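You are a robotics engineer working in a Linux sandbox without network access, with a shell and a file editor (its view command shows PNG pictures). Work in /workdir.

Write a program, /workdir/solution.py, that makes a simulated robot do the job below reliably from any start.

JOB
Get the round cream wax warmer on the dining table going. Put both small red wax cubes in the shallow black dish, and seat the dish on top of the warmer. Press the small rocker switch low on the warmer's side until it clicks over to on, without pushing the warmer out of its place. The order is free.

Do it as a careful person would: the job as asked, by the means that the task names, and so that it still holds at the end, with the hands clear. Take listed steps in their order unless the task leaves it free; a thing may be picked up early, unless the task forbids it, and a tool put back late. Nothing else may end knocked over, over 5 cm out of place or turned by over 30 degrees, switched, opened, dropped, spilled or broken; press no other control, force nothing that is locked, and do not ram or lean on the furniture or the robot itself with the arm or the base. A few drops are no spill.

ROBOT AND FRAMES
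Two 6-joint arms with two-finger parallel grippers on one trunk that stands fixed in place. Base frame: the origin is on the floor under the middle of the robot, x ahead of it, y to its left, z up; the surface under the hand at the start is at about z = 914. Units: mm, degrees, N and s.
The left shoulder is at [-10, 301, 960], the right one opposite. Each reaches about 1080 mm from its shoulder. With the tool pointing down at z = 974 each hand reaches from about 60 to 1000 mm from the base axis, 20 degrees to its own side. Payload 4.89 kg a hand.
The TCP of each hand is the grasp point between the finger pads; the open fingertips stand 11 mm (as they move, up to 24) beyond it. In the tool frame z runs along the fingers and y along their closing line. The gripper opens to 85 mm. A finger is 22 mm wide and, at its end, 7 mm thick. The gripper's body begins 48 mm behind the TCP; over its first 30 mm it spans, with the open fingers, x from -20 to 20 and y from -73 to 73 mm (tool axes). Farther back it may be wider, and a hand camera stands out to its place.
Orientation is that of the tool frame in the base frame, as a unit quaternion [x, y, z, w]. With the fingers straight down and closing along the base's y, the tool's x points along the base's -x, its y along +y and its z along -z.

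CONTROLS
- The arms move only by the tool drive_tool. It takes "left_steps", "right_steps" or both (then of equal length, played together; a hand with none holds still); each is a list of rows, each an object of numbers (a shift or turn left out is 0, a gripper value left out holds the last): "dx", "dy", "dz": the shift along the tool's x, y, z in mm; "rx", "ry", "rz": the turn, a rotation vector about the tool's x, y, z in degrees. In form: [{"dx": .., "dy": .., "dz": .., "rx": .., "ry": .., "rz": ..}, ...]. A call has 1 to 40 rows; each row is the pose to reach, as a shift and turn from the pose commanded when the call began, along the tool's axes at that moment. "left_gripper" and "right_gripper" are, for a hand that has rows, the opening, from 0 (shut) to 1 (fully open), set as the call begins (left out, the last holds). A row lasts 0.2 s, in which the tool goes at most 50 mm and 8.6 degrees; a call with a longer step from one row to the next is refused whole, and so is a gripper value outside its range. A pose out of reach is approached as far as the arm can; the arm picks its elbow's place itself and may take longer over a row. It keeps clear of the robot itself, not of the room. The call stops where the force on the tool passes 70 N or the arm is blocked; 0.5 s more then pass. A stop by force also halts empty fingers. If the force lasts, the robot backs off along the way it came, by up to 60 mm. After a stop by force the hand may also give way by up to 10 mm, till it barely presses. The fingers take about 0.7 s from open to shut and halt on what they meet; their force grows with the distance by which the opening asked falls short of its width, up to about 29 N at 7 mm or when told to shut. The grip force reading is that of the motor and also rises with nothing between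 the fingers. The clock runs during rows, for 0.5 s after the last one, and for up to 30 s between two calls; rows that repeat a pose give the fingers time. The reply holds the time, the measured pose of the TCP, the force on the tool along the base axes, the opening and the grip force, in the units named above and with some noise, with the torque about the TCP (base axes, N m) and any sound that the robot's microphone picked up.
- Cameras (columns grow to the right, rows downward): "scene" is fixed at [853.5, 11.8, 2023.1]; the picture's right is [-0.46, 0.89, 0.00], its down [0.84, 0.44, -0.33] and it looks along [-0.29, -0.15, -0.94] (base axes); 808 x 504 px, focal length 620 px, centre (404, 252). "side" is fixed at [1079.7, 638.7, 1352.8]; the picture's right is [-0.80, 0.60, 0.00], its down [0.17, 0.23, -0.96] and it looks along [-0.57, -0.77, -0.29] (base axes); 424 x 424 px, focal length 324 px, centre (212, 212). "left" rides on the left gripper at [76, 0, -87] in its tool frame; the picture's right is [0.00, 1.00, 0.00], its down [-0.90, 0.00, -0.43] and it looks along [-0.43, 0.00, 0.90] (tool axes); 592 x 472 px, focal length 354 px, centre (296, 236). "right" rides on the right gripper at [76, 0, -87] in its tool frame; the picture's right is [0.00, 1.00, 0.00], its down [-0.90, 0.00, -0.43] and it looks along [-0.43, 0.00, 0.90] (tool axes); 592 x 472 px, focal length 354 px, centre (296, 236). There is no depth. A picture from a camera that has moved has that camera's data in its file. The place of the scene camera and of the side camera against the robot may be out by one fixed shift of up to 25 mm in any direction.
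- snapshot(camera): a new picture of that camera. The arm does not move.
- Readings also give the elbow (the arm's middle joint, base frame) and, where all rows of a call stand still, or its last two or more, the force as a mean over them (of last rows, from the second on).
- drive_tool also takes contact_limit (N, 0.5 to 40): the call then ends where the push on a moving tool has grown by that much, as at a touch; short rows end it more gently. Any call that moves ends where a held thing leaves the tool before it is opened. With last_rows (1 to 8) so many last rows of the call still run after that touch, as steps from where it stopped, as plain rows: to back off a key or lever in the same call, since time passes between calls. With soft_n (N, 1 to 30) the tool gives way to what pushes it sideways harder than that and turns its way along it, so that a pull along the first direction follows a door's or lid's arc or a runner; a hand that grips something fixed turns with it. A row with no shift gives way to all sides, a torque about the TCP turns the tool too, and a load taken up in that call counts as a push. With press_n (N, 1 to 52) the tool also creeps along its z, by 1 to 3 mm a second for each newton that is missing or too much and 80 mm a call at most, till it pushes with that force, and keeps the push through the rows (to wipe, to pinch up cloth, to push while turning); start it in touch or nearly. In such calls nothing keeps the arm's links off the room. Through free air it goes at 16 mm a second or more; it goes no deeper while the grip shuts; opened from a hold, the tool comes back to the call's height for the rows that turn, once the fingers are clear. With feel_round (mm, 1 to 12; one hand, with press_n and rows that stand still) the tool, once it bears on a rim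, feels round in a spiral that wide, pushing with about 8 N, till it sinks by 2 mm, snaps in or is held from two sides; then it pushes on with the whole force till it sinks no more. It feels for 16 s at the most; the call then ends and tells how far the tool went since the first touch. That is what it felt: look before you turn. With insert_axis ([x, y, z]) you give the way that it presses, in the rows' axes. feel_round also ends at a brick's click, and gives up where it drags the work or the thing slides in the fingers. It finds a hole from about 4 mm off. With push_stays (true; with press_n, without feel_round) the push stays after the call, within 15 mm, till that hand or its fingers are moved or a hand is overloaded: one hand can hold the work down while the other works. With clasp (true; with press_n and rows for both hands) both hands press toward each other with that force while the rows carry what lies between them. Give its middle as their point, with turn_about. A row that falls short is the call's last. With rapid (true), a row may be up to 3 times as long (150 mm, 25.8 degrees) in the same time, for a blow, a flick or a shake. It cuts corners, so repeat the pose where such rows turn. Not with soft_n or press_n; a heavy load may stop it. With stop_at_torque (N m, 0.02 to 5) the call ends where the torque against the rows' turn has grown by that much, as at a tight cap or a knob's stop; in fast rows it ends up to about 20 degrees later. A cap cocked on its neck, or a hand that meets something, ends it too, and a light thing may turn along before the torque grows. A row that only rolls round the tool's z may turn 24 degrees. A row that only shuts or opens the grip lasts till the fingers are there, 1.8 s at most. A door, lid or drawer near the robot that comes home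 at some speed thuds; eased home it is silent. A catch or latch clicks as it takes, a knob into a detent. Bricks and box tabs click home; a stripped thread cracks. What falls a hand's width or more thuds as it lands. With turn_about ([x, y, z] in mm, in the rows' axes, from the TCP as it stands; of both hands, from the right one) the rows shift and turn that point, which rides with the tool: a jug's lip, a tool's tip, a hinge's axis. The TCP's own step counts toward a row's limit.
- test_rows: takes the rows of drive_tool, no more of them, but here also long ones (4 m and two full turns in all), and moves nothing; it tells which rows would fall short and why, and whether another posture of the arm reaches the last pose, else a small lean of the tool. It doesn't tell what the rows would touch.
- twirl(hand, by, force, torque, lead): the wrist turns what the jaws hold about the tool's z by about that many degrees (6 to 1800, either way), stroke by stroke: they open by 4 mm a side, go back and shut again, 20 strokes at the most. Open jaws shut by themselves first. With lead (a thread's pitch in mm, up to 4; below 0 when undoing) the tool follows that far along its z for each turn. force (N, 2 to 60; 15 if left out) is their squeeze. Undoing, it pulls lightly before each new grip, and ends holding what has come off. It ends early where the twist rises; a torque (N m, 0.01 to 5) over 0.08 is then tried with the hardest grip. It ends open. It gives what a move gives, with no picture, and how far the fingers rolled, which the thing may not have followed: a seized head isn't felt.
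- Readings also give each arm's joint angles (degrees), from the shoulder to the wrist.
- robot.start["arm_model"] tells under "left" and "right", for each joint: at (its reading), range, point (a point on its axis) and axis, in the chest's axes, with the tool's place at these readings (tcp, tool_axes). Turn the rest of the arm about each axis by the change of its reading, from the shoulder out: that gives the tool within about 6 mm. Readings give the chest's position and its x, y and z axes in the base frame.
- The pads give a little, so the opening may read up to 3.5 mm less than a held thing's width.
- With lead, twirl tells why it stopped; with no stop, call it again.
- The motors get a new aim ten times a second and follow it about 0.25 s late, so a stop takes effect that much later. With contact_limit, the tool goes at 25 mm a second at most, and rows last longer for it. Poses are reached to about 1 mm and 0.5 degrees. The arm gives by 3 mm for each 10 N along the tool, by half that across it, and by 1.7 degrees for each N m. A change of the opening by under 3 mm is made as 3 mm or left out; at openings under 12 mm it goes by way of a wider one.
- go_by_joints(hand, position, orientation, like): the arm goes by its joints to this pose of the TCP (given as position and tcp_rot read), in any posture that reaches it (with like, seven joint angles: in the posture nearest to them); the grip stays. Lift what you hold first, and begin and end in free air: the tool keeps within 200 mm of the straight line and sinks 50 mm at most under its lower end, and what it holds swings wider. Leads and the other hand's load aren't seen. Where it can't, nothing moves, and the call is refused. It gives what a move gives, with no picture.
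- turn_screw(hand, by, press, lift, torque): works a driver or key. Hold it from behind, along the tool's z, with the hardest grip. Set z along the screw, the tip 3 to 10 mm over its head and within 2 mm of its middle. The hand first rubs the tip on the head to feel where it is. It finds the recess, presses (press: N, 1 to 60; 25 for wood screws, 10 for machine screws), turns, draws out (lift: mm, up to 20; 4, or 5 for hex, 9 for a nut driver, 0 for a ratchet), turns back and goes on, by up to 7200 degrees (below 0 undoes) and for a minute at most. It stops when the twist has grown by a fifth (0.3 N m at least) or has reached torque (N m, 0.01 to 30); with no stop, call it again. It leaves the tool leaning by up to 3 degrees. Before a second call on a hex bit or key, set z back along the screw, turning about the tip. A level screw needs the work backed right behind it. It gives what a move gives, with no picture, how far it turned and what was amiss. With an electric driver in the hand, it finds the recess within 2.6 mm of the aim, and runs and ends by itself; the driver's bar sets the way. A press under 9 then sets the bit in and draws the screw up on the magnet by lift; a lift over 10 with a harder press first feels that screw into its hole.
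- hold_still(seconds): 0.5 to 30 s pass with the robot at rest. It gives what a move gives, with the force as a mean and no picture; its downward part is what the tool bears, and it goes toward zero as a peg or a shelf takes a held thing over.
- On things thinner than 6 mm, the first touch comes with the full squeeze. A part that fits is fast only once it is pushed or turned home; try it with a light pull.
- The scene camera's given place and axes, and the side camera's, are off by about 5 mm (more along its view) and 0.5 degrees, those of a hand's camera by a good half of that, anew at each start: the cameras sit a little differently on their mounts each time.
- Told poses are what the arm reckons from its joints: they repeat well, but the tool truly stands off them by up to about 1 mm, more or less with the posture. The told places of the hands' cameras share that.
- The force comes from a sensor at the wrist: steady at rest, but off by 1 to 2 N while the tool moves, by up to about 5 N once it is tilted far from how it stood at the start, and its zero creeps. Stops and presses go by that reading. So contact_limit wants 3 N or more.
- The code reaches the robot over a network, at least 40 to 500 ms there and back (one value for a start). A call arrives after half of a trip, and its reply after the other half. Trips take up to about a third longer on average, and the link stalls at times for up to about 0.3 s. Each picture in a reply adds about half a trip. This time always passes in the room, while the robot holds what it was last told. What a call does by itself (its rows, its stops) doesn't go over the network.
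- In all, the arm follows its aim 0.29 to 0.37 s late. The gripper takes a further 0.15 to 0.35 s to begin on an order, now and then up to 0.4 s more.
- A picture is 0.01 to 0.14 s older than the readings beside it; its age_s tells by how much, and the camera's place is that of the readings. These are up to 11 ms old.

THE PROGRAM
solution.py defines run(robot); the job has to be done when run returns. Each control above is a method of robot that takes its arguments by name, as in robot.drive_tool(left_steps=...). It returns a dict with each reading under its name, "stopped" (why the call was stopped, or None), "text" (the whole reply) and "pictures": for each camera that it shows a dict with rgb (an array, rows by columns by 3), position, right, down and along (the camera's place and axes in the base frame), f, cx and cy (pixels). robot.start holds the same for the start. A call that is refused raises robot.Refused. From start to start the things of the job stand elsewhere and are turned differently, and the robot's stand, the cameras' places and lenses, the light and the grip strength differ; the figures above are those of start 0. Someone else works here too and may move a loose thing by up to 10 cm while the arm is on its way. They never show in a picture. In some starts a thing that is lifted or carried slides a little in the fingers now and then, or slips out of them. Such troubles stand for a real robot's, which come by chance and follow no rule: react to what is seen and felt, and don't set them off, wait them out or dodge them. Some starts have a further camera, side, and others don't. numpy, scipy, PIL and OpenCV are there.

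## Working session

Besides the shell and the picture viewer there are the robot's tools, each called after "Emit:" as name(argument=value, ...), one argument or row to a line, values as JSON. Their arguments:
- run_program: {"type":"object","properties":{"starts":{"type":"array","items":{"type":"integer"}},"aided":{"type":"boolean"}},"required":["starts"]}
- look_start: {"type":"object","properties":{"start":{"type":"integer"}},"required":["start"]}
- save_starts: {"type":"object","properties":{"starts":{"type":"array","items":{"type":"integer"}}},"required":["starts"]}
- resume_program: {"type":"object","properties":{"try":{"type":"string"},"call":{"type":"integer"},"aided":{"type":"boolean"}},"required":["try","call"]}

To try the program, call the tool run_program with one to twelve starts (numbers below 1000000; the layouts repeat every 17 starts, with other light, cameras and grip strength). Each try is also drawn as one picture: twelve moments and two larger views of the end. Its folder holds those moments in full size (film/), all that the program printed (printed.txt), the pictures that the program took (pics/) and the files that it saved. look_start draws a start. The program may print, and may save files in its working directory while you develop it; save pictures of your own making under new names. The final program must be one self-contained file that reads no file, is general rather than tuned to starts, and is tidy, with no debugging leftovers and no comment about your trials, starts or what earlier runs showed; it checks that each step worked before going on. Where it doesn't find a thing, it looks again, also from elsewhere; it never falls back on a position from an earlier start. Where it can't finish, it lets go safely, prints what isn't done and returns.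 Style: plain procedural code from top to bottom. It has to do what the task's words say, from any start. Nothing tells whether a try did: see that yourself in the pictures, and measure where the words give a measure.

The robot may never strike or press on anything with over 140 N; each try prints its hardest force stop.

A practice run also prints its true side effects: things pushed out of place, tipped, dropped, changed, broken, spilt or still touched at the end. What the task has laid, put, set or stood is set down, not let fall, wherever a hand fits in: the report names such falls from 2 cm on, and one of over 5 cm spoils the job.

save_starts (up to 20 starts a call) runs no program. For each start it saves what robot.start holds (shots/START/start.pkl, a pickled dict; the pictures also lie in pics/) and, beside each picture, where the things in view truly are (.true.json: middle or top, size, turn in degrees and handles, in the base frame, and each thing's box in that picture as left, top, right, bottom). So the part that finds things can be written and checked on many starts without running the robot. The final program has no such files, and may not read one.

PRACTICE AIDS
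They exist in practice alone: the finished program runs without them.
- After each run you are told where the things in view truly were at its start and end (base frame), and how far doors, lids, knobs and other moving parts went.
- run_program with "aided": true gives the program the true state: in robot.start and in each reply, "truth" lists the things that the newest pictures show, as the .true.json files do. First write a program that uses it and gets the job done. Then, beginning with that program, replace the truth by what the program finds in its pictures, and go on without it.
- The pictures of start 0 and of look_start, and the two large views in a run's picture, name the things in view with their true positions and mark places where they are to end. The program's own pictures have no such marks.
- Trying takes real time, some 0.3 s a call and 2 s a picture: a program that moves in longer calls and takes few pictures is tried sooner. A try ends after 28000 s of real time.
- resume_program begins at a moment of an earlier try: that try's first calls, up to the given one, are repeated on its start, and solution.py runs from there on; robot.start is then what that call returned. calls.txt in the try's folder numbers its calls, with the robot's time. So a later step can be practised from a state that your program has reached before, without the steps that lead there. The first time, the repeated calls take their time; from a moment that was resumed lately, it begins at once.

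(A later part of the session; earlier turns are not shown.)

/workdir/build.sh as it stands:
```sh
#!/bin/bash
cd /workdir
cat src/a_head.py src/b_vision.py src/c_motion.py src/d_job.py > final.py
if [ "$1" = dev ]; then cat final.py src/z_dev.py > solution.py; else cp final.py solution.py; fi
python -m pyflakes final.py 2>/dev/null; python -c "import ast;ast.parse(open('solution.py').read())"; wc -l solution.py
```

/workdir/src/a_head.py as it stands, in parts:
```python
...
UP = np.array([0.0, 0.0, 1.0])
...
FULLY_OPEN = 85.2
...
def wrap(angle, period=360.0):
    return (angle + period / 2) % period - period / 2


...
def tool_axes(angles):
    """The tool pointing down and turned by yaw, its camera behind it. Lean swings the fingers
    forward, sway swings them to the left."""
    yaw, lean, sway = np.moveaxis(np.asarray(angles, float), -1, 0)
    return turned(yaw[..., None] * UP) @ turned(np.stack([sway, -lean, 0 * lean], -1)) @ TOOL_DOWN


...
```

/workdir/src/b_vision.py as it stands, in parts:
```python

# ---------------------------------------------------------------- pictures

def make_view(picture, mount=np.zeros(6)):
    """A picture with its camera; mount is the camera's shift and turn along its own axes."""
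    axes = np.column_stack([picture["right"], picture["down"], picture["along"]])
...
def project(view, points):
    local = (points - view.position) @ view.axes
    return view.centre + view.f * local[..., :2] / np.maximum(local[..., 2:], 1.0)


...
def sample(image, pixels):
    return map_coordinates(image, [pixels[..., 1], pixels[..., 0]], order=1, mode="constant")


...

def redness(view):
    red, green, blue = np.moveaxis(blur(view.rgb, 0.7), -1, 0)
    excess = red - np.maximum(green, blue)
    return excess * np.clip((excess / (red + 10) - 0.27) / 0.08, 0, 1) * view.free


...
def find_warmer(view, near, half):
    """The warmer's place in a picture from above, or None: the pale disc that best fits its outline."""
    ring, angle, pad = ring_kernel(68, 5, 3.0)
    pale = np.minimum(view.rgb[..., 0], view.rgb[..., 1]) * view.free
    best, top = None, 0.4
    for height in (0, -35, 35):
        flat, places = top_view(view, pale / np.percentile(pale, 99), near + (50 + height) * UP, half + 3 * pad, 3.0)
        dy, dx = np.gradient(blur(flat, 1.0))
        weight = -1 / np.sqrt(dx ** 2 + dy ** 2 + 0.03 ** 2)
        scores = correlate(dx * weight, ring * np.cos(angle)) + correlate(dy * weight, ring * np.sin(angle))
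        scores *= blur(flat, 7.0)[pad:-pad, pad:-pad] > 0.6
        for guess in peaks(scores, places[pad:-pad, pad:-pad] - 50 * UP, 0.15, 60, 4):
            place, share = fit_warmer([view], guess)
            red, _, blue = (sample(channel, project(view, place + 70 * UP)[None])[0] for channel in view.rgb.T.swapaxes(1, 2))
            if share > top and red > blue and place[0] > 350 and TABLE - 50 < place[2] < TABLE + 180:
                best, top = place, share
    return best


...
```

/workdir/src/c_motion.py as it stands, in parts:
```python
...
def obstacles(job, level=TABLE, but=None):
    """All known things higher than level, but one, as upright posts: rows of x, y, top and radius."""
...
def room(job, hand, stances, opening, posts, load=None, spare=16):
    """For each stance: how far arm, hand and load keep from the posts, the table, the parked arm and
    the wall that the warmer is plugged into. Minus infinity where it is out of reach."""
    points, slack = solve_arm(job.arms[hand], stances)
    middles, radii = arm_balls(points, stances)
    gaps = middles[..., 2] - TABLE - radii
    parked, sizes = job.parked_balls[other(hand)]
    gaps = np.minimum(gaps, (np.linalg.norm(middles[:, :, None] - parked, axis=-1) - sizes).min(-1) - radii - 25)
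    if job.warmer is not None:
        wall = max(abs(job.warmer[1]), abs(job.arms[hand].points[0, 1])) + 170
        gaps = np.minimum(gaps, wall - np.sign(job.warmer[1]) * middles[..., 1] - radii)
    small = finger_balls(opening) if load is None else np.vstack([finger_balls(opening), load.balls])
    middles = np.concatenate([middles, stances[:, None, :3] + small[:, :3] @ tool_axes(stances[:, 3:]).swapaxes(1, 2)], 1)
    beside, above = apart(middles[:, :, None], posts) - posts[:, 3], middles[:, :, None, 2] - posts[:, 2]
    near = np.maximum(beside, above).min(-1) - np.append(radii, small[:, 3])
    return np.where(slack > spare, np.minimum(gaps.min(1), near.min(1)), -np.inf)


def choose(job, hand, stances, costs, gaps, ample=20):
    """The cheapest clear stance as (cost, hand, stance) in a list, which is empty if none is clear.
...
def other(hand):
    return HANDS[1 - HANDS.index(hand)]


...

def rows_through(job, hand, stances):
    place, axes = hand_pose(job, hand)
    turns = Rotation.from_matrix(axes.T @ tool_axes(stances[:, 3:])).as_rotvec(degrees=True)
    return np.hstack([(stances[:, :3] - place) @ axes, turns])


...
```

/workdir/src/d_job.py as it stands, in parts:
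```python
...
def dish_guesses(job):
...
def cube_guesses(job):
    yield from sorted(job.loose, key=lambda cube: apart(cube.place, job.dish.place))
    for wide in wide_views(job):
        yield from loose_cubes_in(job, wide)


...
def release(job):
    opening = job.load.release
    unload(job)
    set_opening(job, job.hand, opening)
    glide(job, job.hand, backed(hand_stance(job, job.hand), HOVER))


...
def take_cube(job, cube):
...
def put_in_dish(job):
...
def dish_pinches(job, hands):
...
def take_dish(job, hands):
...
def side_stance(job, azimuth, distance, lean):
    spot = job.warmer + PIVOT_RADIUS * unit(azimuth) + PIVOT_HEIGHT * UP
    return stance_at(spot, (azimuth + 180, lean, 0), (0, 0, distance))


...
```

```bash
cd /workdir && cat src/d_job.py
```

```text
# ---------------------------------------------------------------- looking

def snap(job, hand):
    """A picture from a hand's camera, with the gripper and any cube in it masked."""
    view = make_view(job.robot.snapshot(camera=hand)["pictures"][hand], job.mounts[hand])
    place, axes = hand_pose(job, hand)
    parts = gripper_parts(job.now[hand + "_opening"])
    if job.load and job.load.name == "cube":
        parts.append(job.load.offset + corners((-19, 19), (-14, 14), (-25, 7)))
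    for part in parts:
        hide(view, place + part @ axes.T)
    return view


def views_of(job, place, distance=120, hand=None):
    """Close pictures of a place from above, each from another side and from higher up."""
    used = []
    for extra in (0, 50, 70):
        options = []
        for arm in [job.hand] if job.load else HANDS:
            angles = corners(facing(job, arm, place) + np.arange(-90, 91, 30), (0, 12, 24, 36, 48), (0,))
            stances = stance_at(place, angles, (15, 0, distance + extra))
            costs = angles[:, 1] + 40 * (hand == other(arm)) + sum(200 * (abs(wrap(angles[:, 0] - yaw)) < 45) for yaw in used)
            options += choose(job, arm, stances, costs, room(job, arm, stances, FULLY_OPEN, obstacles(job), job.load), 40)
        if options:
            arm, stance = cheapest(options, "a view")
            used.append(stance[3])
            travel(job, arm, stance, None if job.load else FULLY_OPEN)
            yield snap(job, arm)


def wide_views(job):
    """Pictures of the whole table: from the scene camera, then from hands held high over it."""
    park(job)
    view = make_view(job.robot.snapshot(camera="scene")["pictures"]["scene"])
    job.bystanders = [place for place, width in red_blobs(view) if width > 52]
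    job.loose = loose_cubes_in(job, view)
    yield view
    for hand, side in zip(HANDS, (1, -1)):
        for x, y, lean in ((480, 90, 0), (700, 110, 15), (740, 330, 15), (480, 330, 0)):
            travel(job, hand, np.array([x, side * y, TABLE + 300, 0, lean, 0]), FULLY_OPEN)
            yield snap(job, hand)


def loose_cubes_in(job, view):
    """Rough cubes for the small red things that a wide picture shows outside the dish."""
    taken = job.bystanders + ([job.dish.place] if job.dish else [])
    blobs = sorted(red_blobs(view), key=lambda blob: abs(blob[1] - CUBE_WIDTH))
    return [SimpleNamespace(place=place, yaw=0.0) for place, width in blobs
            if 12 < width < 45 and all(apart(place, thing) > 55 for thing in taken)]


def see_cubes(job, view, near):
    """Note the cubes that lie on the table round a place, and give them, nearest first."""
    found = [cube for cube in find_cubes(view, at_height(near, TABLE), 135)
             if job.dish is None or apart(cube.place, job.dish.place) > DISH_RADIUS]
    job.loose = found + [old for old in job.loose if apart(old.place, near) > 60
                         and all(apart(old.place, cube.place) > 45 for cube in found)]
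    return found


def see_dish(job, view, near):
    """Note the dish round a place, the cubes in it and those beside it. Tells whether it is there."""
    place = find_dish(view, near, 125 if near[2] < TABLE + 1 else 45)
    if place is not None:
        job.dish = SimpleNamespace(place=place)
        job.inside = find_cubes(view, place + DISH_FLOOR * UP, DISH_RADIUS - 12)[:2]
        if not on_warmer(job):
            see_cubes(job, view, place)
    return place is not None


def on_warmer(job):
    return job.dish is not None and job.dish.place[2] > TABLE + 1


def warmer_top(job):
    return job.warmer + WARMER_HEIGHT * UP


def warmer_hand(job):
    return min(HANDS, key=lambda hand: apart(job.arms[hand].points[0], job.warmer))


def locate_warmer(job):
    """Spot the warmer from afar, then take its place from a close look."""
    known = job.warmer
    for wide in wide_views(job):
        guess = find_warmer(wide, np.array([750, 0, TABLE + 50]), 700)
        if guess is not None:
            job.warmer, job.dish_guesses = guess, spot_dishes(wide)
            for view in views_of(job, guess + 45 * UP, 175):
                place = find_warmer(view, guess, 150)
                if place is not None:
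                    job.warmer = place
                    return
            job.warmer = known
    raise Setback("the warmer is not to be seen")


def dish_guesses(job):
    if job.dish:
        yield job.dish.place
    while job.dish_guesses:
        yield job.dish_guesses.pop(0)
    job.dish, job.inside = None, []
    for count, wide in enumerate(wide_views(job)):
        yield from spot_dishes(wide)
        if count == 0:
            yield warmer_top(job)


def locate_dish(job):
    """Take a close look at the dish and at what is in it; look twice if a cube seems to be missing."""
    expected = len(job.inside)
    for guess in dish_guesses(job):
        seen = False
        for view in itertools.islice(views_of(job, guess), 2):
            seen = see_dish(job, view, guess) or seen
            if seen and len(job.inside) >= expected:
                break
        if seen:
            return
    raise Setback("the dish is not to be seen")


def follow_dish(job):
    """Look at the dish again, from elsewhere if need be. Tells whether it is where it was."""
    before, inside = job.dish.place, job.inside
    for view in itertools.chain([snap(job, job.hand)], views_of(job, before, 150)):
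        if see_dish(job, view, before):
            shift = job.dish.place - before
            if len(job.inside) < len(inside):  # the hand hides a cube
                job.inside = [SimpleNamespace(place=cube.place + shift, yaw=cube.yaw) for cube in inside]
            return np.linalg.norm(shift) < STILL
    raise Setback("the dish is not where it was")


def cube_guesses(job):
    yield from sorted(job.loose, key=lambda cube: apart(cube.place, job.dish.place))
    for wide in wide_views(job):
        yield from loose_cubes_in(job, wide)


def locate_cube(job):
    """A cube that lies on the table, from a close look; None if no picture shows one."""
    for guess in cube_guesses(job):
        options = cube_grips(job, guess)
        hand = cheapest(options, "the cube")[0] if options else None
        for view in itertools.islice(views_of(job, guess.place, hand=hand), 2):
            found = see_cubes(job, view, guess.place)
            if found:
                return found[0]
    return None


# ---------------------------------------------------------------- holding and setting down

def make_load(name, place, stance):
    """A cube or the dish as it rides in the hand when it is gripped at a place in a stance."""
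    if name == "cube":
        middles, radius = place + 8 * UP + 6.5 * unit(stance[3] + np.arange(45, 360, 90)), 8
    else:
        middles, radius = place + 10 * UP + (DISH_RADIUS - 9) * unit(np.arange(0, 360, 24)), 10
    axes = tool_axes(stance[3:])
    return SimpleNamespace(name=name, offset=(place - stance[:3]) @ axes, tilt=stance[4:],
                           balls=np.insert((middles - stance[:3]) @ axes, 3, radius, 1),
                           least_opening=14 if name == "cube" else 1.2,
                           release=CUBE_RELEASE if name == "cube" else DISH_OPENING)


def load_place(job):
    place, axes = hand_pose(job, job.hand)
    return place + axes @ job.load.offset


def load_stances(load, places, yaws):
    """The stances that hold a load level at the places, with these yaws."""
    return stance_at(places, np.column_stack([yaws, np.tile(load.tilt, (len(yaws), 1))]), load.offset)


def grip(job, hand, name, place, widest):
    """Shut the fingers on a thing and lift it, if the opening shows that it is between them."""
    stance = hand_stance(job, hand)
    load = make_load(name, place, stance)
    if not load.least_opening < set_opening(job, hand, 0) < widest:
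        set_opening(job, hand, CUBE_OPENING if name == "cube" else DISH_OPENING)
        raise Setback(f"the fingers did not get the {name}")
    job.load = load
    if name == "dish":
        job.dish, job.inside = None, []
    glide(job, hand, shifted(stance, CARRY * UP))


def unload(job):
    """The hand is empty now: note where its load is to be looked for."""
    place, name, job.load = load_place(job), job.load.name, None
    if name == "dish":
        seated = apart(place, job.warmer) < DISH_RADIUS
        job.dish = SimpleNamespace(place=at_height(place, warmer_top(job)[2] if seated else TABLE))
    elif job.dish is None or apart(place, job.dish.place) > DISH_RADIUS:
        job.loose.append(SimpleNamespace(place=at_height(place, TABLE), yaw=hand_stance(job, job.hand)[3]))


def lower(job, goal):
    """Lower the load onto what is under it. Gives how far above the goal it touched."""
    travel(job, job.hand, shifted(goal, (CARRY - 6) * UP))
    height = np.inf
    for _ in range(3):
        if not feel(job, job.hand, shifted(goal, -8 * UP), 1.5):
            glide(job, job.hand, shifted(goal, CARRY * UP))
            raise Setback(f"there is nothing under the {job.load.name}")
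        previous, height = height, hand_stance(job, job.hand)[2] - goal[2]
        if height < 4 or previous - height < 2:
            break
    return height


def release(job):
    opening = job.load.release
    unload(job)
    set_opening(job, job.hand, opening)
    glide(job, job.hand, backed(hand_stance(job, job.hand), HOVER))


def set_aside(job):
    """Set the load down on a free part of the table that both hands reach with ease."""
    spots = corners((580, 640, 700), np.arange(-120, 121, 60), (TABLE,)).repeat(7, 0)
    yaws = facing(job, job.hand, spots) + np.tile(np.arange(-120, 121, 40), len(spots) // 7)
    stances = load_stances(job.load, spots, yaws)
    gaps = room(job, job.hand, stances, job.load.release, obstacles(job), job.load)
    _, goal = cheapest(choose(job, job.hand, stances, 0.08 * apart(spots, load_place(job)), gaps, 50), "a free spot")
    lower(job, goal)
    release(job)


def let_go(job):
    """After a setback: set down what is held, draw the hand back and park it."""
    if job.load:
        try:
            set_aside(job)
        except Setback:
            while job.load and load_place(job)[2] > TABLE - 5:
                if feel(job, job.hand, shifted(hand_stance(job, job.hand), -40 * UP)):
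                    release(job)
    elif job.hand:
        feel(job, job.hand, backed(hand_stance(job, job.hand), 30), 5.0)
    if not job.load:
        park(job)


# ---------------------------------------------------------------- the cubes

def cube_grip(place, angles):
    """Stances with the fingertips round a cube, just clear of what it lies on."""
    low_corner = 11 * np.sin(np.radians(angles[..., 1:2]))
    return stance_at(place + (2.5 + low_corner) * UP, angles, (0, 0, fingertip(CUBE_WIDTH)))


def slots(job, hand, load):
    """The best stance for setting a held cube into the dish, to one side of its middle."""
    if load.tilt[0] > 15:
        return []
    yaws, offsets, _ = corners(np.arange(0, 360, 15), (-21, -16, 16, 21), (0,)).T
    floor = job.dish.place + DISH_FLOOR * UP
    stances = load_stances(load, floor + offsets[:, None] * unit(yaws), yaws)
    posts = obstacles(job, job.dish.place[2])
    gaps = np.minimum(*(room(job, hand, shifted(stances, lift * UP), CUBE_RELEASE, posts, load) for lift in (0, HOVER)))
    costs = np.abs(offsets) + 0.1 * np.abs(wrap(yaws - facing(job, hand, floor)))
    return choose(job, hand, stances, costs, gaps, 6)


def cube_grips(job, cube):
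    """The best grips on a cube; those from which it can go straight into the dish come cheaper."""
    options, posts = [], obstacles(job, cube.place[2], cube)
    for hand, lean in itertools.product(HANDS, (0, 12, 24, 36, 46)):
        angles = corners(cube.yaw + np.arange(0, 360, 90), (lean,), (0,))
        grips = cube_grip(cube.place, angles)
        gaps = np.minimum(*(room(job, hand, backed(grips, back), CUBE_OPENING, posts) for back in (0, HOVER + 10)))
        if gaps.max() > 0:
            direct = slots(job, hand, make_load("cube", cube.place, grips[0]))
            costs = lean + 100 * (not direct) + 0.1 * np.abs(wrap(angles[:, 0] - facing(job, hand, cube.place)))
            options += choose(job, hand, grips, costs, gaps)
    return options


def follow_cube(job, cube):
    """Look at a cube again. Gives it as it lies now, and whether that is where it was."""
    if cube.place[2] > TABLE + 1:
        found = find_cubes(snap(job, job.hand), cube.place, DISH_RADIUS)
        job.inside = found[:1]
    else:
        found = see_cubes(job, snap(job, job.hand), cube.place)
    return (found[0], apart(found[0].place, cube.place) < STILL) if found else (None, False)


def take_cube(job, cube):
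    for _ in range(6):
        hand, stance = cheapest(cube_grips(job, cube), "the cube")
        travel(job, hand, backed(stance, HOVER), CUBE_OPENING)
        cube, still = follow_cube(job, cube)
        if still:
            stance = cube_grip(cube.place, stance[3:] + (wrap(cube.yaw - stance[3], 90), 0, 0))
            glide(job, hand, backed(stance, 25))
            if not feel(job, hand, stance, 3.0):
                cube, still = follow_cube(job, cube)
                if still:
                    job.loose, job.inside = ([c for c in cubes if c is not cube] for cubes in (job.loose, job.inside))
                    grip(job, hand, "cube", cube.place, CUBE_RELEASE - 3)
                    return
            glide(job, hand, backed(stance, HOVER))
        cube = cube or locate_cube(job)
        if cube is None:
            break
    raise Setback("the cube could not be taken")


def put_in_dish(job):
    hand = job.hand
    for _ in range(6):
        _, slot = cheapest(slots(job, hand, job.load), "the dish")
        look = stance_at(job.dish.place, slot[3:], (48, 0, 75))
        clear = room(job, hand, look[None], CUBE_WIDTH, obstacles(job), job.load)[0] > 5
        travel(job, hand, look if clear else shifted(slot, HOVER * UP))
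        if follow_dish(job):
            _, slot = cheapest(slots(job, hand, job.load), "the dish")
            if lower(job, slot) < 10:
                job.inside.append(SimpleNamespace(place=load_place(job), yaw=slot[3]))
                release(job)
                return
            glide(job, hand, shifted(slot, HOVER * UP))
    raise Setback("the cube could not be set into the dish")


def add_cube(job):
    """Bring a cube into the dish, or to the middle of the table if the hand that gets it can't reach
    the dish. One in the very middle of the dish has to make room first. Tells whether there was a cube."""
    in_the_way = [cube for cube in job.inside if apart(cube.place, job.dish.place) < 8]
    cube = in_the_way[0] if in_the_way else locate_cube(job)
    if cube is None:
        return False
    take_cube(job, cube)
    if slots(job, job.hand, job.load):
        put_in_dish(job)
    else:
        set_aside(job)
    return True


# ---------------------------------------------------------------- the dish

def dish_pinch(place, angles):
    """Stances with one finger inside the dish's wall and one outside, both along its slope.
    Leaning fingers reach on, so that the part of them under the rim stays centred."""
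    inward = unit(angles[..., 0] + 90 * np.sign(angles[..., 2]))
    onward = np.sin(np.radians(angles[..., 1:2])) * (15 * unit(angles[..., 0]) + 11 * UP)
    return stance_at(place - (DISH_RADIUS - 5) * inward + 6.3 * UP + onward, angles, (0, 0, fingertip(8)))


def dish_pinches(job, hands):
    options, posts = [], obstacles(job, job.dish.place[2], job.dish)
    angles = corners(np.arange(0, 360, 10), (0, 18, 36), (-DISH_FLARE, DISH_FLARE))
    pinches = dish_pinch(job.dish.place, angles)
    for hand in hands:
        gaps = np.minimum(*(room(job, hand, backed(pinches, back), DISH_OPENING, posts) for back in (0, HOVER + 10)))
        off_side = wrap(bearing(job.dish.place - pinches[:, :3]) - facing(job, hand, job.dish.place))
        off_yaw = wrap(angles[:, 0] - facing(job, hand, job.dish.place))
        costs = 4 * angles[:, 1] + 0.1 * np.abs(off_side) + 0.05 * np.abs(off_yaw)
        options += choose(job, hand, pinches, costs, gaps, 12)
    return options


def take_dish(job, hands):
    for _ in range(6):
        hand, stance = cheapest(dish_pinches(job, hands), "the dish")
        travel(job, hand, backed(stance, HOVER), DISH_OPENING)
        if follow_dish(job):
            hand, stance = cheapest(dish_pinches(job, [hand]), "the dish")
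            travel(job, hand, backed(stance, 25))
            if not feel(job, hand, stance, 2.5):
                place = find_dish(snap(job, hand), job.dish.place, 15, least=0.5)
                if place is not None and apart(place, job.dish.place) < STILL:
                    grip(job, hand, "dish", job.dish.place, 13)
                    return
            glide(job, hand, backed(stance, HOVER))
    raise Setback("the dish could not be taken")


def seat_dish(job):
    """Carry the held dish low to the warmer, lift it over and set it on the middle of the top."""
    hand, yaws = job.hand, np.arange(0, 360, 10)
    seats = load_stances(job.load, warmer_top(job), yaws)
    gaps = room(job, hand, shifted(seats, CARRY * UP), DISH_OPENING, obstacles(job), job.load)
    off_side = wrap(bearing(job.warmer - seats[:, :3]) - bearing(job.warmer))
    _, seat = cheapest(choose(job, hand, seats, 0.5 * np.abs(off_side), gaps), "the warmer's top")
    if load_place(job)[2] < warmer_top(job)[2]:
        beside = at_height(job.warmer - 175 * unit(bearing(job.warmer)), TABLE + CARRY)
        travel(job, hand, stance_at(beside, seat[3:], job.load.offset))
    lower(job, seat)
    place, share = fit_warmer([snap(job, hand)], job.warmer, slack=(60, 60, 0.1))
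    if share < 0.22 or apart(place, job.warmer) > 15:
        raise Setback("the warmer is not where it was")
    job.warmer = place
    release(job)


def load_warmer(job):
    """Look at the dish and do what it needs next, until it sits on the warmer. Tells whether both
    cubes are in it then."""
    if not on_warmer(job):
        locate_warmer(job)
    hand, cubes_about = warmer_hand(job), True
    for _ in range(14):
        locate_dish(job)
        filled = len(job.inside) == 2 or not cubes_about
        over = np.append(job.dish.place + 90 * UP, (facing(job, hand, job.dish.place), 0, 0))
        handy = on_warmer(job) or solve_arm(job.arms[hand], over[None])[1][0] > 18
        if handy and not filled:
            cubes_about = add_cube(job)
        elif on_warmer(job) and apart(job.dish.place, job.warmer) < SEAT_TOLERANCE:
            return len(job.inside) == 2
        elif filled and dish_pinches(job, [hand]):
            take_dish(job, [hand])
            seat_dish(job)
        else:
            take_dish(job, HANDS)
            set_aside(job)
    raise Setback("the dish keeps needing more work")


# ---------------------------------------------------------------- the switch

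def side_stance(job, azimuth, distance, lean):
    spot = job.warmer + PIVOT_RADIUS * unit(azimuth) + PIVOT_HEIGHT * UP
    return stance_at(spot, (azimuth + 180, lean, 0), (0, 0, distance))


def side_view(job, stance):
    """A picture from a stance beside the warmer, or None if the arm has no room there."""
    hand = warmer_hand(job)
    if room(job, hand, stance[None], FULLY_OPEN, obstacles(job))[0] < 3:
        return None
    travel(job, hand, stance, FULLY_OPEN)
    return snap(job, hand)


def locate_switch(job):
    """Look at the warmer's side from pairs of places until the switch shows, then from right before it."""
    for turns in ((-20, 20), (55, 20), (-55, -20), (90, 55), (-90, -55)):
        views = [side_view(job, side_stance(job, bearing(-job.warmer) + turn, 135, 48)) for turn in turns]
        views = [view for view in views if view]
        switch = find_switch(views, job.warmer) if views else None
        front = side_view(job, side_stance(job, switch.azimuth, 75, 54)) if switch and switch.score > 0.45 else None
        if front:
            switch = find_switch(views + [front], job.warmer)
            if switch.score > 0.5:
                return switch
    raise Setback("the switch is not to be seen")


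def switch_on(job):
    """Press the lever over with a finger on either side of it, so that the warmer takes no push."""
    switch = locate_switch(job)
    if switch.angle > LEVER_ON - 6:
        return True
    hand, outward = job.hand, unit(switch.azimuth)
    hold = stance_at(switch.pivot + 4 * outward + UP, (switch.azimuth + 180, 64, 0), (-11, 0, fingertip(8) - 1))
    glide(job, hand, shifted(hold, 30 * outward), LEVER_OPENING)
    feel(job, hand, hold, 1.5)
    if np.linalg.norm(hand_pose(job, hand)[0] - hold[:3]) > 4 or not 2.5 < set_opening(job, hand, 0) < 9:
        set_opening(job, hand, LEVER_OPENING)
        glide(job, hand, shifted(hold, 30 * outward))
        raise Setback("the fingers did not get the switch")
    place, axes = hand_pose(job, hand)
    hinge = unit(switch.azimuth - 90) @ axes
    swing = np.linspace(0, LEVER_ON - LEVER_OFF + 3, 9)[1:, None] * np.append((0, 0, 0), hinge)
    send(job, hand, swing, turn_about=[float(v) for v in (switch.pivot + UP - place) @ axes])
    heard = str(job.now.get("heard"))
    set_opening(job, hand, CUBE_OPENING)
    clicked = "click" in heard + str(job.now.get("heard"))
    glide(job, hand, side_stance(job, switch.azimuth, 140, 42), FULLY_OPEN)
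    after = find_switch([snap(job, hand)], job.warmer, spread=6)
    if not (after.angle > 0 if after.score > 0.6 else clicked):
        raise Setback("the switch did not stay on")
    return True


# ---------------------------------------------------------------- the job

def begin(robot):
    """All that the program knows and keeps track of."""
    job = SimpleNamespace(robot=robot, now=robot.start, arms={}, mounts={}, parked_balls={}, hand=None, load=None,
                          warmer=None, dish=None, dish_guesses=[], inside=[], loose=[], bystanders=[])
    for hand in HANDS:
        arm = job.arms[hand] = read_arm(robot.start, hand)
        stances = park_stance(arm)[None]
        middles, radii = arm_balls(solve_arm(arm, stances)[0], stances)
        job.parked_balls[hand] = middles[0], radii
        job.mounts[hand] = fit_mount(robot.start["pictures"][hand], hand_pose(job, hand))
    return job


def get_ready(job):
    """Park both hands out of the scene camera's way, and measure any hand camera not yet measured."""
    for hand in HANDS:
        glide(job, hand, park_stance(job.arms[hand]), FULLY_OPEN)
        if job.mounts[hand] is None:
            mount = fit_mount(job.robot.snapshot(camera=hand)["pictures"][hand], hand_pose(job, hand))
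            job.mounts[hand] = np.zeros(6) if mount is None else mount
    return True


def carry_out(job, step):
    """Try a step, letting go safely after each setback. Tells whether it got done."""
    for _ in range(8):
        try:
            if not job.load:
                return step(job)
        except (Setback, job.robot.Refused) as trouble:
            print(f"Setback: {trouble}")
        try:
            let_go(job)
        except (Setback, job.robot.Refused) as trouble:
            print(f"Setback while letting go: {trouble}")
    return False


def run(robot):
    job = begin(robot)
    loaded = carry_out(job, get_ready) and carry_out(job, load_warmer)
    switched = on_warmer(job) and carry_out(job, switch_on)
    if not loaded:
        print("Not done: putting both cubes in the dish and seating it on the warmer.")
    if not switched:
        print("Not done: switching the warmer on.")
    if loaded and switched:
        print("Done: the dish sits on the warmer with both cubes in it, and the warmer is on.")
```

```bash
cd /workdir && cp -r src src_bak2 && python - <<'EOF'
import re
def sub(path, old, new):
    s=open(path).read()
    assert s.count(old)==1,(path,old,s.count(old))
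    open(path,'w').write(s.replace(old,new))
b='src/b_vision.py'; c='src/c_motion.py'; d='src/d_job.py'
sub(b,'''            red, _, blue = (sample(channel, project(view, place + 70 * UP)[None])[0] for channel in view.rgb.T.swapaxes(1, 2))
''','''            pixel = project(view, place + 70 * UP)[None]
            red, blue = (sample(view.rgb[..., channel], pixel)[0] for channel in (0, 2))
''')
sub(b,'''def redness(view):
''','''def redness(view):
    """How far red stands over the other colours, where the hue is a deep red."""
''')
sub(b,'''

# ---------------------------------------------------------------- pictures''','''


# ---------------------------------------------------------------- pictures''') if False else None
sub(c,'''    middles = np.concatenate([middles, stances[:, None, :3] + small[:, :3] @ tool_axes(stances[:, 3:]).swapaxes(1, 2)], 1)
''','''    placed = stances[:, None, :3] + small[:, :3] @ tool_axes(stances[:, 3:]).swapaxes(1, 2)
    middles = np.concatenate([middles, placed], 1)
''')
sub(d,'''            costs = angles[:, 1] + 40 * (hand == other(arm)) + sum(200 * (abs(wrap(angles[:, 0] - yaw)) < 45) for yaw in used)
            options += choose(job, arm, stances, costs, room(job, arm, stances, FULLY_OPEN, obstacles(job), job.load), 40)
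''','''            repeats = sum(abs(wrap(angles[:, 0] - yaw)) < 45 for yaw in used)
            costs = angles[:, 1] + 40 * (hand == other(arm)) + 200 * repeats
            gaps = room(job, arm, stances, FULLY_OPEN, obstacles(job), job.load)
            options += choose(job, arm, stances, costs, gaps, 40)
''')
for name,doc in {
 'dish_guesses(job)':'Places to look for the dish: where it was last seen, then what wide pictures suggest.',
 'cube_guesses(job)':'Rough cubes to look for: those noted so far, then what wide pictures suggest.',
 'release(job)':'Open the fingers just enough and draw the hand back.',
 'take_cube(job, cube)':'Close in on a cube, looking again at each stop in case it has moved, and pick it up.',
 'put_in_dish(job)':'Look at the dish again, then set the held cube on its floor.',
 'dish_pinches(job, hands)':"Each hand's best pinch on the dish's wall; upright ones come cheaper.",
 'take_dish(job, hands)':'Close in on the dish, looking again at each stop in case it has moved, and pick it up.',
 'side_stance(job, azimuth, distance, lean)':"The stance that points at the warmer's wall at the switch's height, from a compass angle.",
}.items():
    sub(d,'def %s:\n'%name,'def %s:\n    """%s"""\n'%(name,doc))
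sub(c,'def rows_through(job, hand, stances):\n','def rows_through(job, hand, stances):\n    """The rows that take the hand through these stances."""\n')
EOF
tail -c 120 src/a_head.py | cat -A | tail -3; head -3 src/b_vision.py | cat -A
./build.sh; awk 'length>120{print FILENAME": "FNR": "length}' solution.py; python -m pycodestyle --max-line-length=120 solution.py 2>&1 | head; grep -n "truth\|open(\|pickle\|imwrite\|sleep" solution.py
```

```text
$
def shifted(stance, shift):$
    return stance + np.append(shift, (0, 0, 0))$
$
# ---------------------------------------------------------------- pictures$
$
1226 solution.py
python3.13: No module named pycodestyle
```

```bash
cd /workdir && echo >> src/a_head.py && ./build.sh && grep -n -B3 -A1 -- "-- pictures" solution.py && python -c "import solution"
```

```text
1227 solution.py
104-    return stance + np.append(shift, (0, 0, 0))
105-
106-
107:# ---------------------------------------------------------------- pictures
108-
```

Emit:
run_program(
  starts=[102,103,104,105,106,107,108,109,110,111,112,113],
)

```text
start 102: the program ran to its end; ended at 160 s after 73 calls; force stops 0; side effects: none; picture: runs/019_start102/film.png
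truly, at the start (base frame, mm): wax cube middle [640.0, 131.0, 923.0], turned 80.0 degrees; wax dish middle [431.0, 189.0, 924.0], turned 132.0 degrees; wax cube middle [664.0, 54.0, 923.0], turned 126.0 degrees; wax warmer middle [850.0, -430.0, 1022.0], turned -170.0 degrees; wax warmer switch middle [789.0, -408.0, 1005.0], turned to -0.0 degrees (shut 0.0, open 40.0)
truly, at the end (base frame, mm): wax cube middle [856.0, -420.0, 1080.0], turned -30.0 degrees; wax dish middle [850.0, -432.0, 1077.0], turned -48.0 degrees; wax cube middle [841.0, -446.0, 1080.0], turned -30.0 degrees; wax warmer middle [850.0, -431.0, 1022.0], turned -170.0 degrees; wax warmer switch middle [789.0, -409.0, 1009.0], turned to 39.9 degrees (shut 0.0, open 40.0); pocket change tin lid middle [843.0, -425.0, 973.0], turned to -0.0 degrees (shut 0.0, open 108.0); pocket change tin middle [842.0, -425.0, 941.0], turned 90.0 degrees; wax warmer plug middle [770.0, -588.0, 1000.0], turned 180.0 degrees; wax warmer cord middle [837.0, -539.0, 960.0]
truly, parts that move: wax warmer switch turns from 0 (shut) to 40 (open) degrees: -0 at the start, -0 to 40 on the way, 39.9 at the end; pocket change tin lid turns from 0 (shut) to 108 (open) degrees: -0 at the start, -0 to -0 on the way, -0 at the end
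Done: the dish sits on the warmer with both cubes in it, and the warmer is on.

start 103: the program ran to its end; ended at 139 s after 71 calls; force stops 0; side effects: none; picture: runs/019_start103/film.png
truly, at the start (base frame, mm): wax cube middle [507.0, 155.0, 923.0], turned -41.0 degrees; wax dish middle [716.0, -201.0, 924.0], turned -143.0 degrees; wax cube middle [635.0, -92.0, 923.0], turned 137.0 degrees; wax warmer middle [900.0, -480.0, 1022.0], turned -170.0 degrees; wax warmer switch middle [839.0, -458.0, 1005.0], turned to -0.0 degrees (shut 0.0, open 40.0); wax warmer plug middle [820.0, -638.0, 1000.0], turned 180.0 degrees; pocket change tin lid middle [893.0, -475.0, 973.0], turned to -0.0 degrees (shut 0.0, open 108.0)
truly, at the end (base frame, mm): wax cube middle [919.0, -486.0, 1081.0], turned -49.0 degrees; wax dish middle [900.0, -483.0, 1077.0], turned -120.0 degrees; wax cube middle [900.0, -502.0, 1080.0], turned 137.0 degrees; wax warmer middle [901.0, -481.0, 1022.0], turned -170.0 degrees; wax warmer switch middle [839.0, -458.0, 1009.0], turned to 40.0 degrees (shut 0.0, open 40.0); pocket change tin lid middle [893.0, -475.0, 973.0], turned to -0.0 degrees (shut 0.0, open 108.0); pocket change tin middle [892.0, -475.0, 941.0], turned 90.0 degrees; wax warmer plug middle [820.0, -638.0, 1000.0], turned 180.0 degrees; wax warmer cord middle [887.0, -588.0, 960.0]; pillar candle middle [1055.0, -200.0, 959.0], turned 90.0 degrees
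truly, parts that move: wax warmer switch turns from 0 (shut) to 40 (open) degrees: -0 at the start, -0 to 40 on the way, 40 at the end; pocket change tin lid turns from 0 (shut) to 108 (open) degrees: -0 at the start, -0 to -0 on the way, -0 at the end
Done: the dish sits on the warmer with both cubes in it, and the warmer is on.

start 104: the program ran to its end; ended at 206 s after 83 calls; force stops 0; side effects: none; picture: runs/019_start104/film.png
truly, at the start (base frame, mm): wax cube middle [821.0, 150.0, 923.0], turned -89.0 degrees; wax dish middle [677.0, -116.0, 924.0], turned 91.0 degrees; wax cube middle [762.0, -42.0, 923.0], turned -69.0 degrees; wax warmer middle [950.0, -480.0, 1022.0], turned -170.0 degrees; wax warmer switch middle [889.0, -458.0, 1005.0], turned to -0.0 degrees (shut 0.0, open 40.0)
truly, at the end (base frame, mm): wax cube middle [956.0, -463.0, 1080.0], turned -25.0 degrees; wax dish middle [950.0, -480.0, 1077.0], turned 131.0 degrees; wax cube middle [944.0, -492.0, 1080.0], turned -17.0 degrees; wax warmer middle [950.0, -480.0, 1022.0], turned -171.0 degrees; wax warmer switch middle [889.0, -457.0, 1009.0], turned to 40.0 degrees (shut 0.0, open 40.0); pocket change tin lid middle [943.0, -475.0, 973.0], turned to -0.0 degrees (shut 0.0, open 108.0); pocket change tin middle [941.0, -474.0, 941.0], turned 90.0 degrees; wax warmer plug middle [870.0, -638.0, 1000.0], turned -180.0 degrees; wax warmer cord middle [937.0, -588.0, 960.0]
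truly, parts that move: wax warmer switch turns from 0 (shut) to 40 (open) degrees: -0 at the start, -0 to 40 on the way, 40 at the end; pocket change tin lid turns from 0 (shut) to 108 (open) degrees: -0 at the start, -0 to -0 on the way, -0 at the end
Done: the dish sits on the warmer with both cubes in it, and the warmer is on.

start 105: the program ran to its end; ended at 147 s after 72 calls; force stops 0; side effects: none; picture: runs/019_start105/film.png
truly, at the start (base frame, mm): wax cube middle [600.0, -112.0, 923.0], turned -10.0 degrees; wax dish middle [435.0, -33.0, 924.0], turned 154.0 degrees; wax cube middle [713.0, -324.0, 923.0], turned -14.0 degrees; wax warmer middle [850.0, -430.0, 1022.0], turned -170.0 degrees; wax warmer switch middle [789.0, -408.0, 1005.0], turned to -0.0 degrees (shut 0.0, open 40.0)
truly, at the end (base frame, mm): wax cube middle [842.0, -447.0, 1080.0], turned -121.0 degrees; wax dish middle [849.0, -431.0, 1077.0], turned -11.0 degrees; wax cube middle [858.0, -421.0, 1080.0], turned -123.0 degrees; wax warmer middle [851.0, -430.0, 1022.0], turned -170.0 degrees; wax warmer switch middle [790.0, -408.0, 1009.0], turned to 40.0 degrees (shut 0.0, open 40.0); pocket change tin lid middle [844.0, -425.0, 973.0], turned to -0.0 degrees (shut 0.0, open 108.0); pocket change tin middle [842.0, -425.0, 941.0], turned 90.0 degrees; wax warmer plug middle [770.0, -588.0, 1000.0], turned -180.0 degrees; wax warmer cord middle [837.0, -538.0, 960.0]; pillar candle middle [1050.0, -343.0, 959.0], turned 90.0 degrees
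truly, parts that move: wax warmer switch turns from 0 (shut) to 40 (open) degrees: -0 at the start, -0 to 40 on the way, 40 at the end; pocket change tin lid turns from 0 (shut) to 108 (open) degrees: -0 at the start, -0 to -0 on the way, -0 at the end
Done: the dish sits on the warmer with both cubes in it, and the warmer is on.

start 106: the program ran to its end; ended at 184 s after 87 calls; force stops 0; side effects: none; picture: runs/019_start106/film.png
truly, at the start (base frame, mm): wax cube middle [812.0, 272.0, 923.0], turned -153.0 degrees; wax dish middle [785.0, 157.0, 924.0], turned -103.0 degrees; wax cube middle [626.0, -11.0, 923.0], turned -145.0 degrees; wax warmer middle [900.0, -430.0, 1022.0], turned -170.0 degrees
truly, at the end (base frame, mm): wax cube middle [888.0, -449.0, 1080.0], turned 57.0 degrees; wax dish middle [899.0, -433.0, 1077.0], turned 169.0 degrees; wax cube middle [906.0, -422.0, 1080.0], turned 144.0 degrees; wax warmer middle [900.0, -431.0, 1022.0], turned -170.0 degrees; wax warmer switch middle [839.0, -409.0, 1009.0], turned to 39.7 degrees (shut 0.0, open 40.0); pocket change tin lid middle [893.0, -425.0, 973.0], turned to -0.0 degrees (shut 0.0, open 108.0); pocket change tin middle [891.0, -425.0, 941.0], turned 90.0 degrees; wax warmer plug middle [820.0, -588.0, 1000.0], turned 180.0 degrees; wax warmer cord middle [887.0, -538.0, 960.0]
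truly, parts that move: pocket change tin lid turns from 0 (shut) to 108 (open) degrees: -0 at the start, -0 to -0 on the way, -0 at the end; wax warmer switch turns from 0 (shut) to 40 (open) degrees: -0 at the start, -0 to 39.7 on the way, 39.7 at the end
Done: the dish sits on the warmer with both cubes in it, and the warmer is on.

start 107: the program ran to its end; ended at 194 s after 88 calls; force stops 0; side effects: none; picture: runs/019_start107/film.png
truly, at the start (base frame, mm): wax cube middle [740.0, -89.0, 923.0], turned -169.0 degrees; wax dish middle [691.0, 24.0, 924.0], turned 85.0 degrees; wax cube middle [980.0, 121.0, 923.0], turned 148.0 degrees; wax warmer middle [950.0, -430.0, 1022.0], turned -170.0 degrees; wax warmer switch middle [889.0, -408.0, 1005.0], turned to -0.0 degrees (shut 0.0, open 40.0)
truly, at the end (base frame, mm): wax cube middle [947.0, -446.0, 1080.0], turned -95.0 degrees; wax dish middle [953.0, -428.0, 1077.0], turned 141.0 degrees; wax cube middle [962.0, -413.0, 1080.0], turned -123.0 degrees; wax warmer middle [951.0, -431.0, 1022.0], turned -171.0 degrees; wax warmer switch middle [890.0, -408.0, 1009.0], turned to 39.9 degrees (shut 0.0, open 40.0); pocket change tin lid middle [943.0, -425.0, 973.0], turned to -0.0 degrees (shut 0.0, open 108.0); pocket change tin middle [941.0, -425.0, 941.0], turned 90.0 degrees; wax warmer plug middle [870.0, -588.0, 1000.0], turned 180.0 degrees; wax warmer cord middle [937.0, -539.0, 960.0]
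truly, parts that move: wax warmer switch turns from 0 (shut) to 40 (open) degrees: -0 at the start, -0 to 39.9 on the way, 39.9 at the end; pocket change tin lid turns from 0 (shut) to 108 (open) degrees: -0 at the start, -0 to -0 on the way, -0 at the end
Done: the dish sits on the warmer with both cubes in it, and the warmer is on.

start 108: the program ran to its end; ended at 137 s after 73 calls; force stops 0; side effects: none; picture: runs/019_start108/film.png
truly, at the start (base frame, mm): wax cube middle [640.0, -99.0, 923.0], turned 152.0 degrees; wax dish middle [703.0, -200.0, 924.0], turned 113.0 degrees; wax cube middle [752.0, 142.0, 923.0], turned 25.0 degrees; wax warmer middle [900.0, -480.0, 1022.0], turned -170.0 degrees; wax warmer switch middle [839.0, -458.0, 1005.0], turned to -0.0 degrees (shut 0.0, open 40.0)
truly, at the end (base frame, mm): wax cube middle [905.0, -467.0, 1080.0], turned 69.0 degrees; wax dish middle [897.0, -483.0, 1077.0], turned -12.0 degrees; wax cube middle [890.0, -497.0, 1080.0], turned -110.0 degrees; wax warmer middle [900.0, -481.0, 1022.0], turned -170.0 degrees; wax warmer switch middle [839.0, -458.0, 1009.0], turned to 39.9 degrees (shut 0.0, open 40.0); pocket change tin lid middle [893.0, -475.0, 973.0], turned to -0.0 degrees (shut 0.0, open 108.0); pocket change tin middle [891.0, -475.0, 941.0], turned 90.0 degrees; wax warmer plug middle [820.0, -638.0, 1000.0], turned 180.0 degrees; wax warmer cord middle [887.0, -588.0, 960.0]
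truly, parts that move: wax warmer switch turns from 0 (shut) to 40 (open) degrees: -0 at the start, -0 to 40 on the way, 39.9 at the end; pocket change tin lid turns from 0 (shut) to 108 (open) degrees: -0 at the start, -0 to -0 on the way, -0 at the end
Done: the dish sits on the warmer with both cubes in it, and the warmer is on.

start 109: the program ran to its end; ended at 166 s after 73 calls; force stops 0; side effects: none; picture: runs/019_start109/film.png
truly, at the start (base frame, mm): wax cube middle [608.0, 103.0, 923.0], turned -110.0 degrees; wax dish middle [535.0, -229.0, 924.0], turned 1.0 degrees; wax cube middle [885.0, 67.0, 923.0], turned -86.0 degrees; wax warmer middle [900.0, -430.0, 1022.0], turned -170.0 degrees; wax warmer switch middle [839.0, -408.0, 1005.0], turned to -0.0 degrees (shut 0.0, open 40.0)
truly, at the end (base frame, mm): wax cube middle [905.0, -416.0, 1080.0], turned 164.0 degrees; wax dish middle [899.0, -430.0, 1077.0], turned -120.0 degrees; wax cube middle [895.0, -446.0, 1080.0], turned 165.0 degrees; wax warmer middle [901.0, -430.0, 1022.0], turned -170.0 degrees; wax warmer switch middle [840.0, -408.0, 1009.0], turned to 40.0 degrees (shut 0.0, open 40.0); pocket change tin lid middle [894.0, -424.0, 973.0], turned to -0.0 degrees (shut 0.0, open 108.0); pocket change tin middle [892.0, -424.0, 941.0], turned 90.0 degrees; wax warmer plug middle [820.0, -588.0, 1000.0], turned -180.0 degrees; wax warmer cord middle [887.0, -537.0, 961.0]
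truly, parts that move: wax warmer switch turns from 0 (shut) to 40 (open) degrees: -0 at the start, -0 to 40 on the way, 40 at the end; pocket change tin lid turns from 0 (shut) to 108 (open) degrees: -0 at the start, -0 to -0 on the way, -0 at the end
Done: the dish sits on the warmer with both cubes in it, and the warmer is on.

start 110: the program ran to its end; ended at 178 s after 77 calls; force stops 0; side effects: none; picture: runs/019_start110/film.png
truly, at the start (base frame, mm): wax cube middle [754.0, 163.0, 923.0], turned 82.0 degrees; wax dish middle [460.0, 105.0, 924.0], turned 69.0 degrees; wax cube middle [657.0, 63.0, 923.0], turned 62.0 degrees; wax warmer middle [900.0, -480.0, 1022.0], turned -170.0 degrees; wax warmer switch middle [839.0, -458.0, 1005.0], turned to -0.0 degrees (shut 0.0, open 40.0)
truly, at the end (base frame, mm): wax cube middle [905.0, -464.0, 1080.0], turned 148.0 degrees; wax dish middle [897.0, -478.0, 1077.0], turned 83.0 degrees; wax cube middle [893.0, -493.0, 1080.0], turned 74.0 degrees; wax warmer middle [900.0, -480.0, 1022.0], turned -170.0 degrees; wax warmer switch middle [838.0, -458.0, 1009.0], turned to 40.0 degrees (shut 0.0, open 40.0); pocket change tin lid middle [893.0, -475.0, 973.0], turned to -0.0 degrees (shut 0.0, open 108.0); pocket change tin middle [892.0, -475.0, 941.0], turned 90.0 degrees; wax warmer plug middle [820.0, -638.0, 1000.0], turned -180.0 degrees; wax warmer cord middle [887.0, -588.0, 960.0]
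truly, parts that move: wax warmer switch turns from 0 (shut) to 40 (open) degrees: -0 at the start, -0 to 40 on the way, 40 at the end; pocket change tin lid turns from 0 (shut) to 108 (open) degrees: -0 at the start, -0 to -0 on the way, -0 at the end
Done: the dish sits on the warmer with both cubes in it, and the warmer is on.

start 111: the program ran to its end; ended at 164 s after 73 calls; force stops 0; side effects: none; picture: runs/019_start111/film.png
truly, at the start (base frame, mm): wax cube middle [691.0, -133.0, 923.0], turned 10.0 degrees; wax dish middle [529.0, -78.0, 924.0], turned 53.0 degrees; wax cube middle [827.0, 253.0, 923.0], turned -124.0 degrees; wax warmer middle [850.0, -480.0, 1022.0], turned -170.0 degrees
truly, at the end (base frame, mm): wax cube middle [857.0, -464.0, 1080.0], turned -107.0 degrees; wax dish middle [851.0, -479.0, 1077.0], turned -85.0 degrees; wax cube middle [847.0, -494.0, 1080.0], turned 163.0 degrees; wax warmer middle [850.0, -481.0, 1022.0], turned -170.0 degrees; wax warmer switch middle [789.0, -458.0, 1009.0], turned to 40.0 degrees (shut 0.0, open 40.0); pocket change tin lid middle [844.0, -475.0, 973.0], turned to -0.0 degrees (shut 0.0, open 108.0); pocket change tin middle [842.0, -475.0, 941.0], turned 90.0 degrees; wax warmer plug middle [770.0, -638.0, 1000.0], turned -180.0 degrees; wax warmer cord middle [837.0, -588.0, 960.0]
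truly, parts that move: pocket change tin lid turns from 0 (shut) to 108 (open) degrees: -0 at the start, -0 to -0 on the way, -0 at the end; wax warmer switch turns from 0 (shut) to 40 (open) degrees: -0 at the start, -0 to 40 on the way, 40 at the end
Done: the dish sits on the warmer with both cubes in it, and the warmer is on.

start 112: the program ran to its end; ended at 180 s after 88 calls; force stops 0; side effects: none; picture: runs/019_start112/film.png
truly, at the start (base frame, mm): wax cube middle [764.0, 119.0, 923.0], turned -12.0 degrees; wax dish middle [798.0, -263.0, 924.0], turned -144.0 degrees; wax cube middle [917.0, 37.0, 923.0], turned -107.0 degrees; wax warmer middle [950.0, -430.0, 1022.0], turned -170.0 degrees; wax warmer switch middle [889.0, -408.0, 1005.0], turned to -0.0 degrees (shut 0.0, open 40.0)
truly, at the end (base frame, mm): wax cube middle [947.0, -445.0, 1080.0], turned -105.0 degrees; wax dish middle [950.0, -430.0, 1077.0], turned 96.0 degrees; wax cube middle [956.0, -415.0, 1080.0], turned 74.0 degrees; wax warmer middle [952.0, -431.0, 1022.0], turned -171.0 degrees; wax warmer switch middle [891.0, -408.0, 1009.0], turned to 40.0 degrees (shut 0.0, open 40.0); pocket change tin lid middle [943.0, -425.0, 973.0], turned to -0.0 degrees (shut 0.0, open 108.0); pocket change tin middle [941.0, -425.0, 941.0], turned 90.0 degrees; wax warmer plug middle [870.0, -588.0, 1000.0], turned 180.0 degrees; wax warmer cord middle [937.0, -539.0, 960.0]; pillar candle middle [1150.0, -262.0, 959.0], turned 90.0 degrees
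truly, parts that move: wax warmer switch turns from 0 (shut) to 40 (open) degrees: -0 at the start, -0 to 40 on the way, 40 at the end; pocket change tin lid turns from 0 (shut) to 108 (open) degrees: -0 at the start, -0 to -0 on the way, -0 at the end
Done: the dish sits on the warmer with both cubes in it, and the warmer is on.

start 113: the program ran to its end; ended at 155 s after 71 calls; force stops 0; side effects: none; picture: runs/019_start113/film.png
truly, at the start (base frame, mm): wax cube middle [601.0, -46.0, 923.0], turned 34.0 degrees; wax dish middle [619.0, -218.0, 924.0], turned -150.0 degrees; wax cube middle [761.0, -23.0, 923.0], turned -52.0 degrees; wax warmer middle [900.0, -480.0, 1022.0], turned -170.0 degrees; wax warmer switch middle [839.0, -458.0, 1005.0], turned to -0.0 degrees (shut 0.0, open 40.0)
truly, at the end (base frame, mm): wax cube middle [909.0, -469.0, 1080.0], turned -120.0 degrees; wax dish middle [900.0, -481.0, 1077.0], turned 61.0 degrees; wax cube middle [894.0, -496.0, 1080.0], turned 153.0 degrees; wax warmer middle [901.0, -480.0, 1022.0], turned -170.0 degrees; wax warmer switch middle [839.0, -458.0, 1009.0], turned to 40.0 degrees (shut 0.0, open 40.0); pocket change tin lid middle [893.0, -475.0, 973.0], turned to -0.0 degrees (shut 0.0, open 108.0); pocket change tin middle [892.0, -475.0, 941.0], turned 90.0 degrees; wax warmer plug middle [820.0, -638.0, 1000.0], turned 180.0 degrees; wax warmer cord middle [887.0, -588.0, 960.0]; pillar candle middle [1100.0, -302.0, 959.0], turned 90.0 degrees
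truly, parts that move: wax warmer switch turns from 0 (shut) to 40 (open) degrees: -0 at the start, -0 to 40 on the way, 40 at the end; pocket change tin lid turns from 0 (shut) to 108 (open) degrees: -0 at the start, -0 to -0 on the way, -0 at the end
Done: the dish sits on the warmer with both cubes in it, and the warmer is on.
```

```bash
cd /workdir && cmp solution.py final.py && md5sum solution.py && ls -d runs/019* && cat runs/019*/printed.txt | sort | uniq -c
```

```text
fb13bc08e20c84881bd330b5468106e9  solution.py
runs/019_start102
runs/019_start103
runs/019_start104
runs/019_start105
runs/019_start106
runs/019_start107
runs/019_start108
runs/019_start109
runs/019_start110
runs/019_start111
runs/019_start112
runs/019_start113
     12 Done: the dish sits on the warmer with both cubes in it, and the warmer is on.
```

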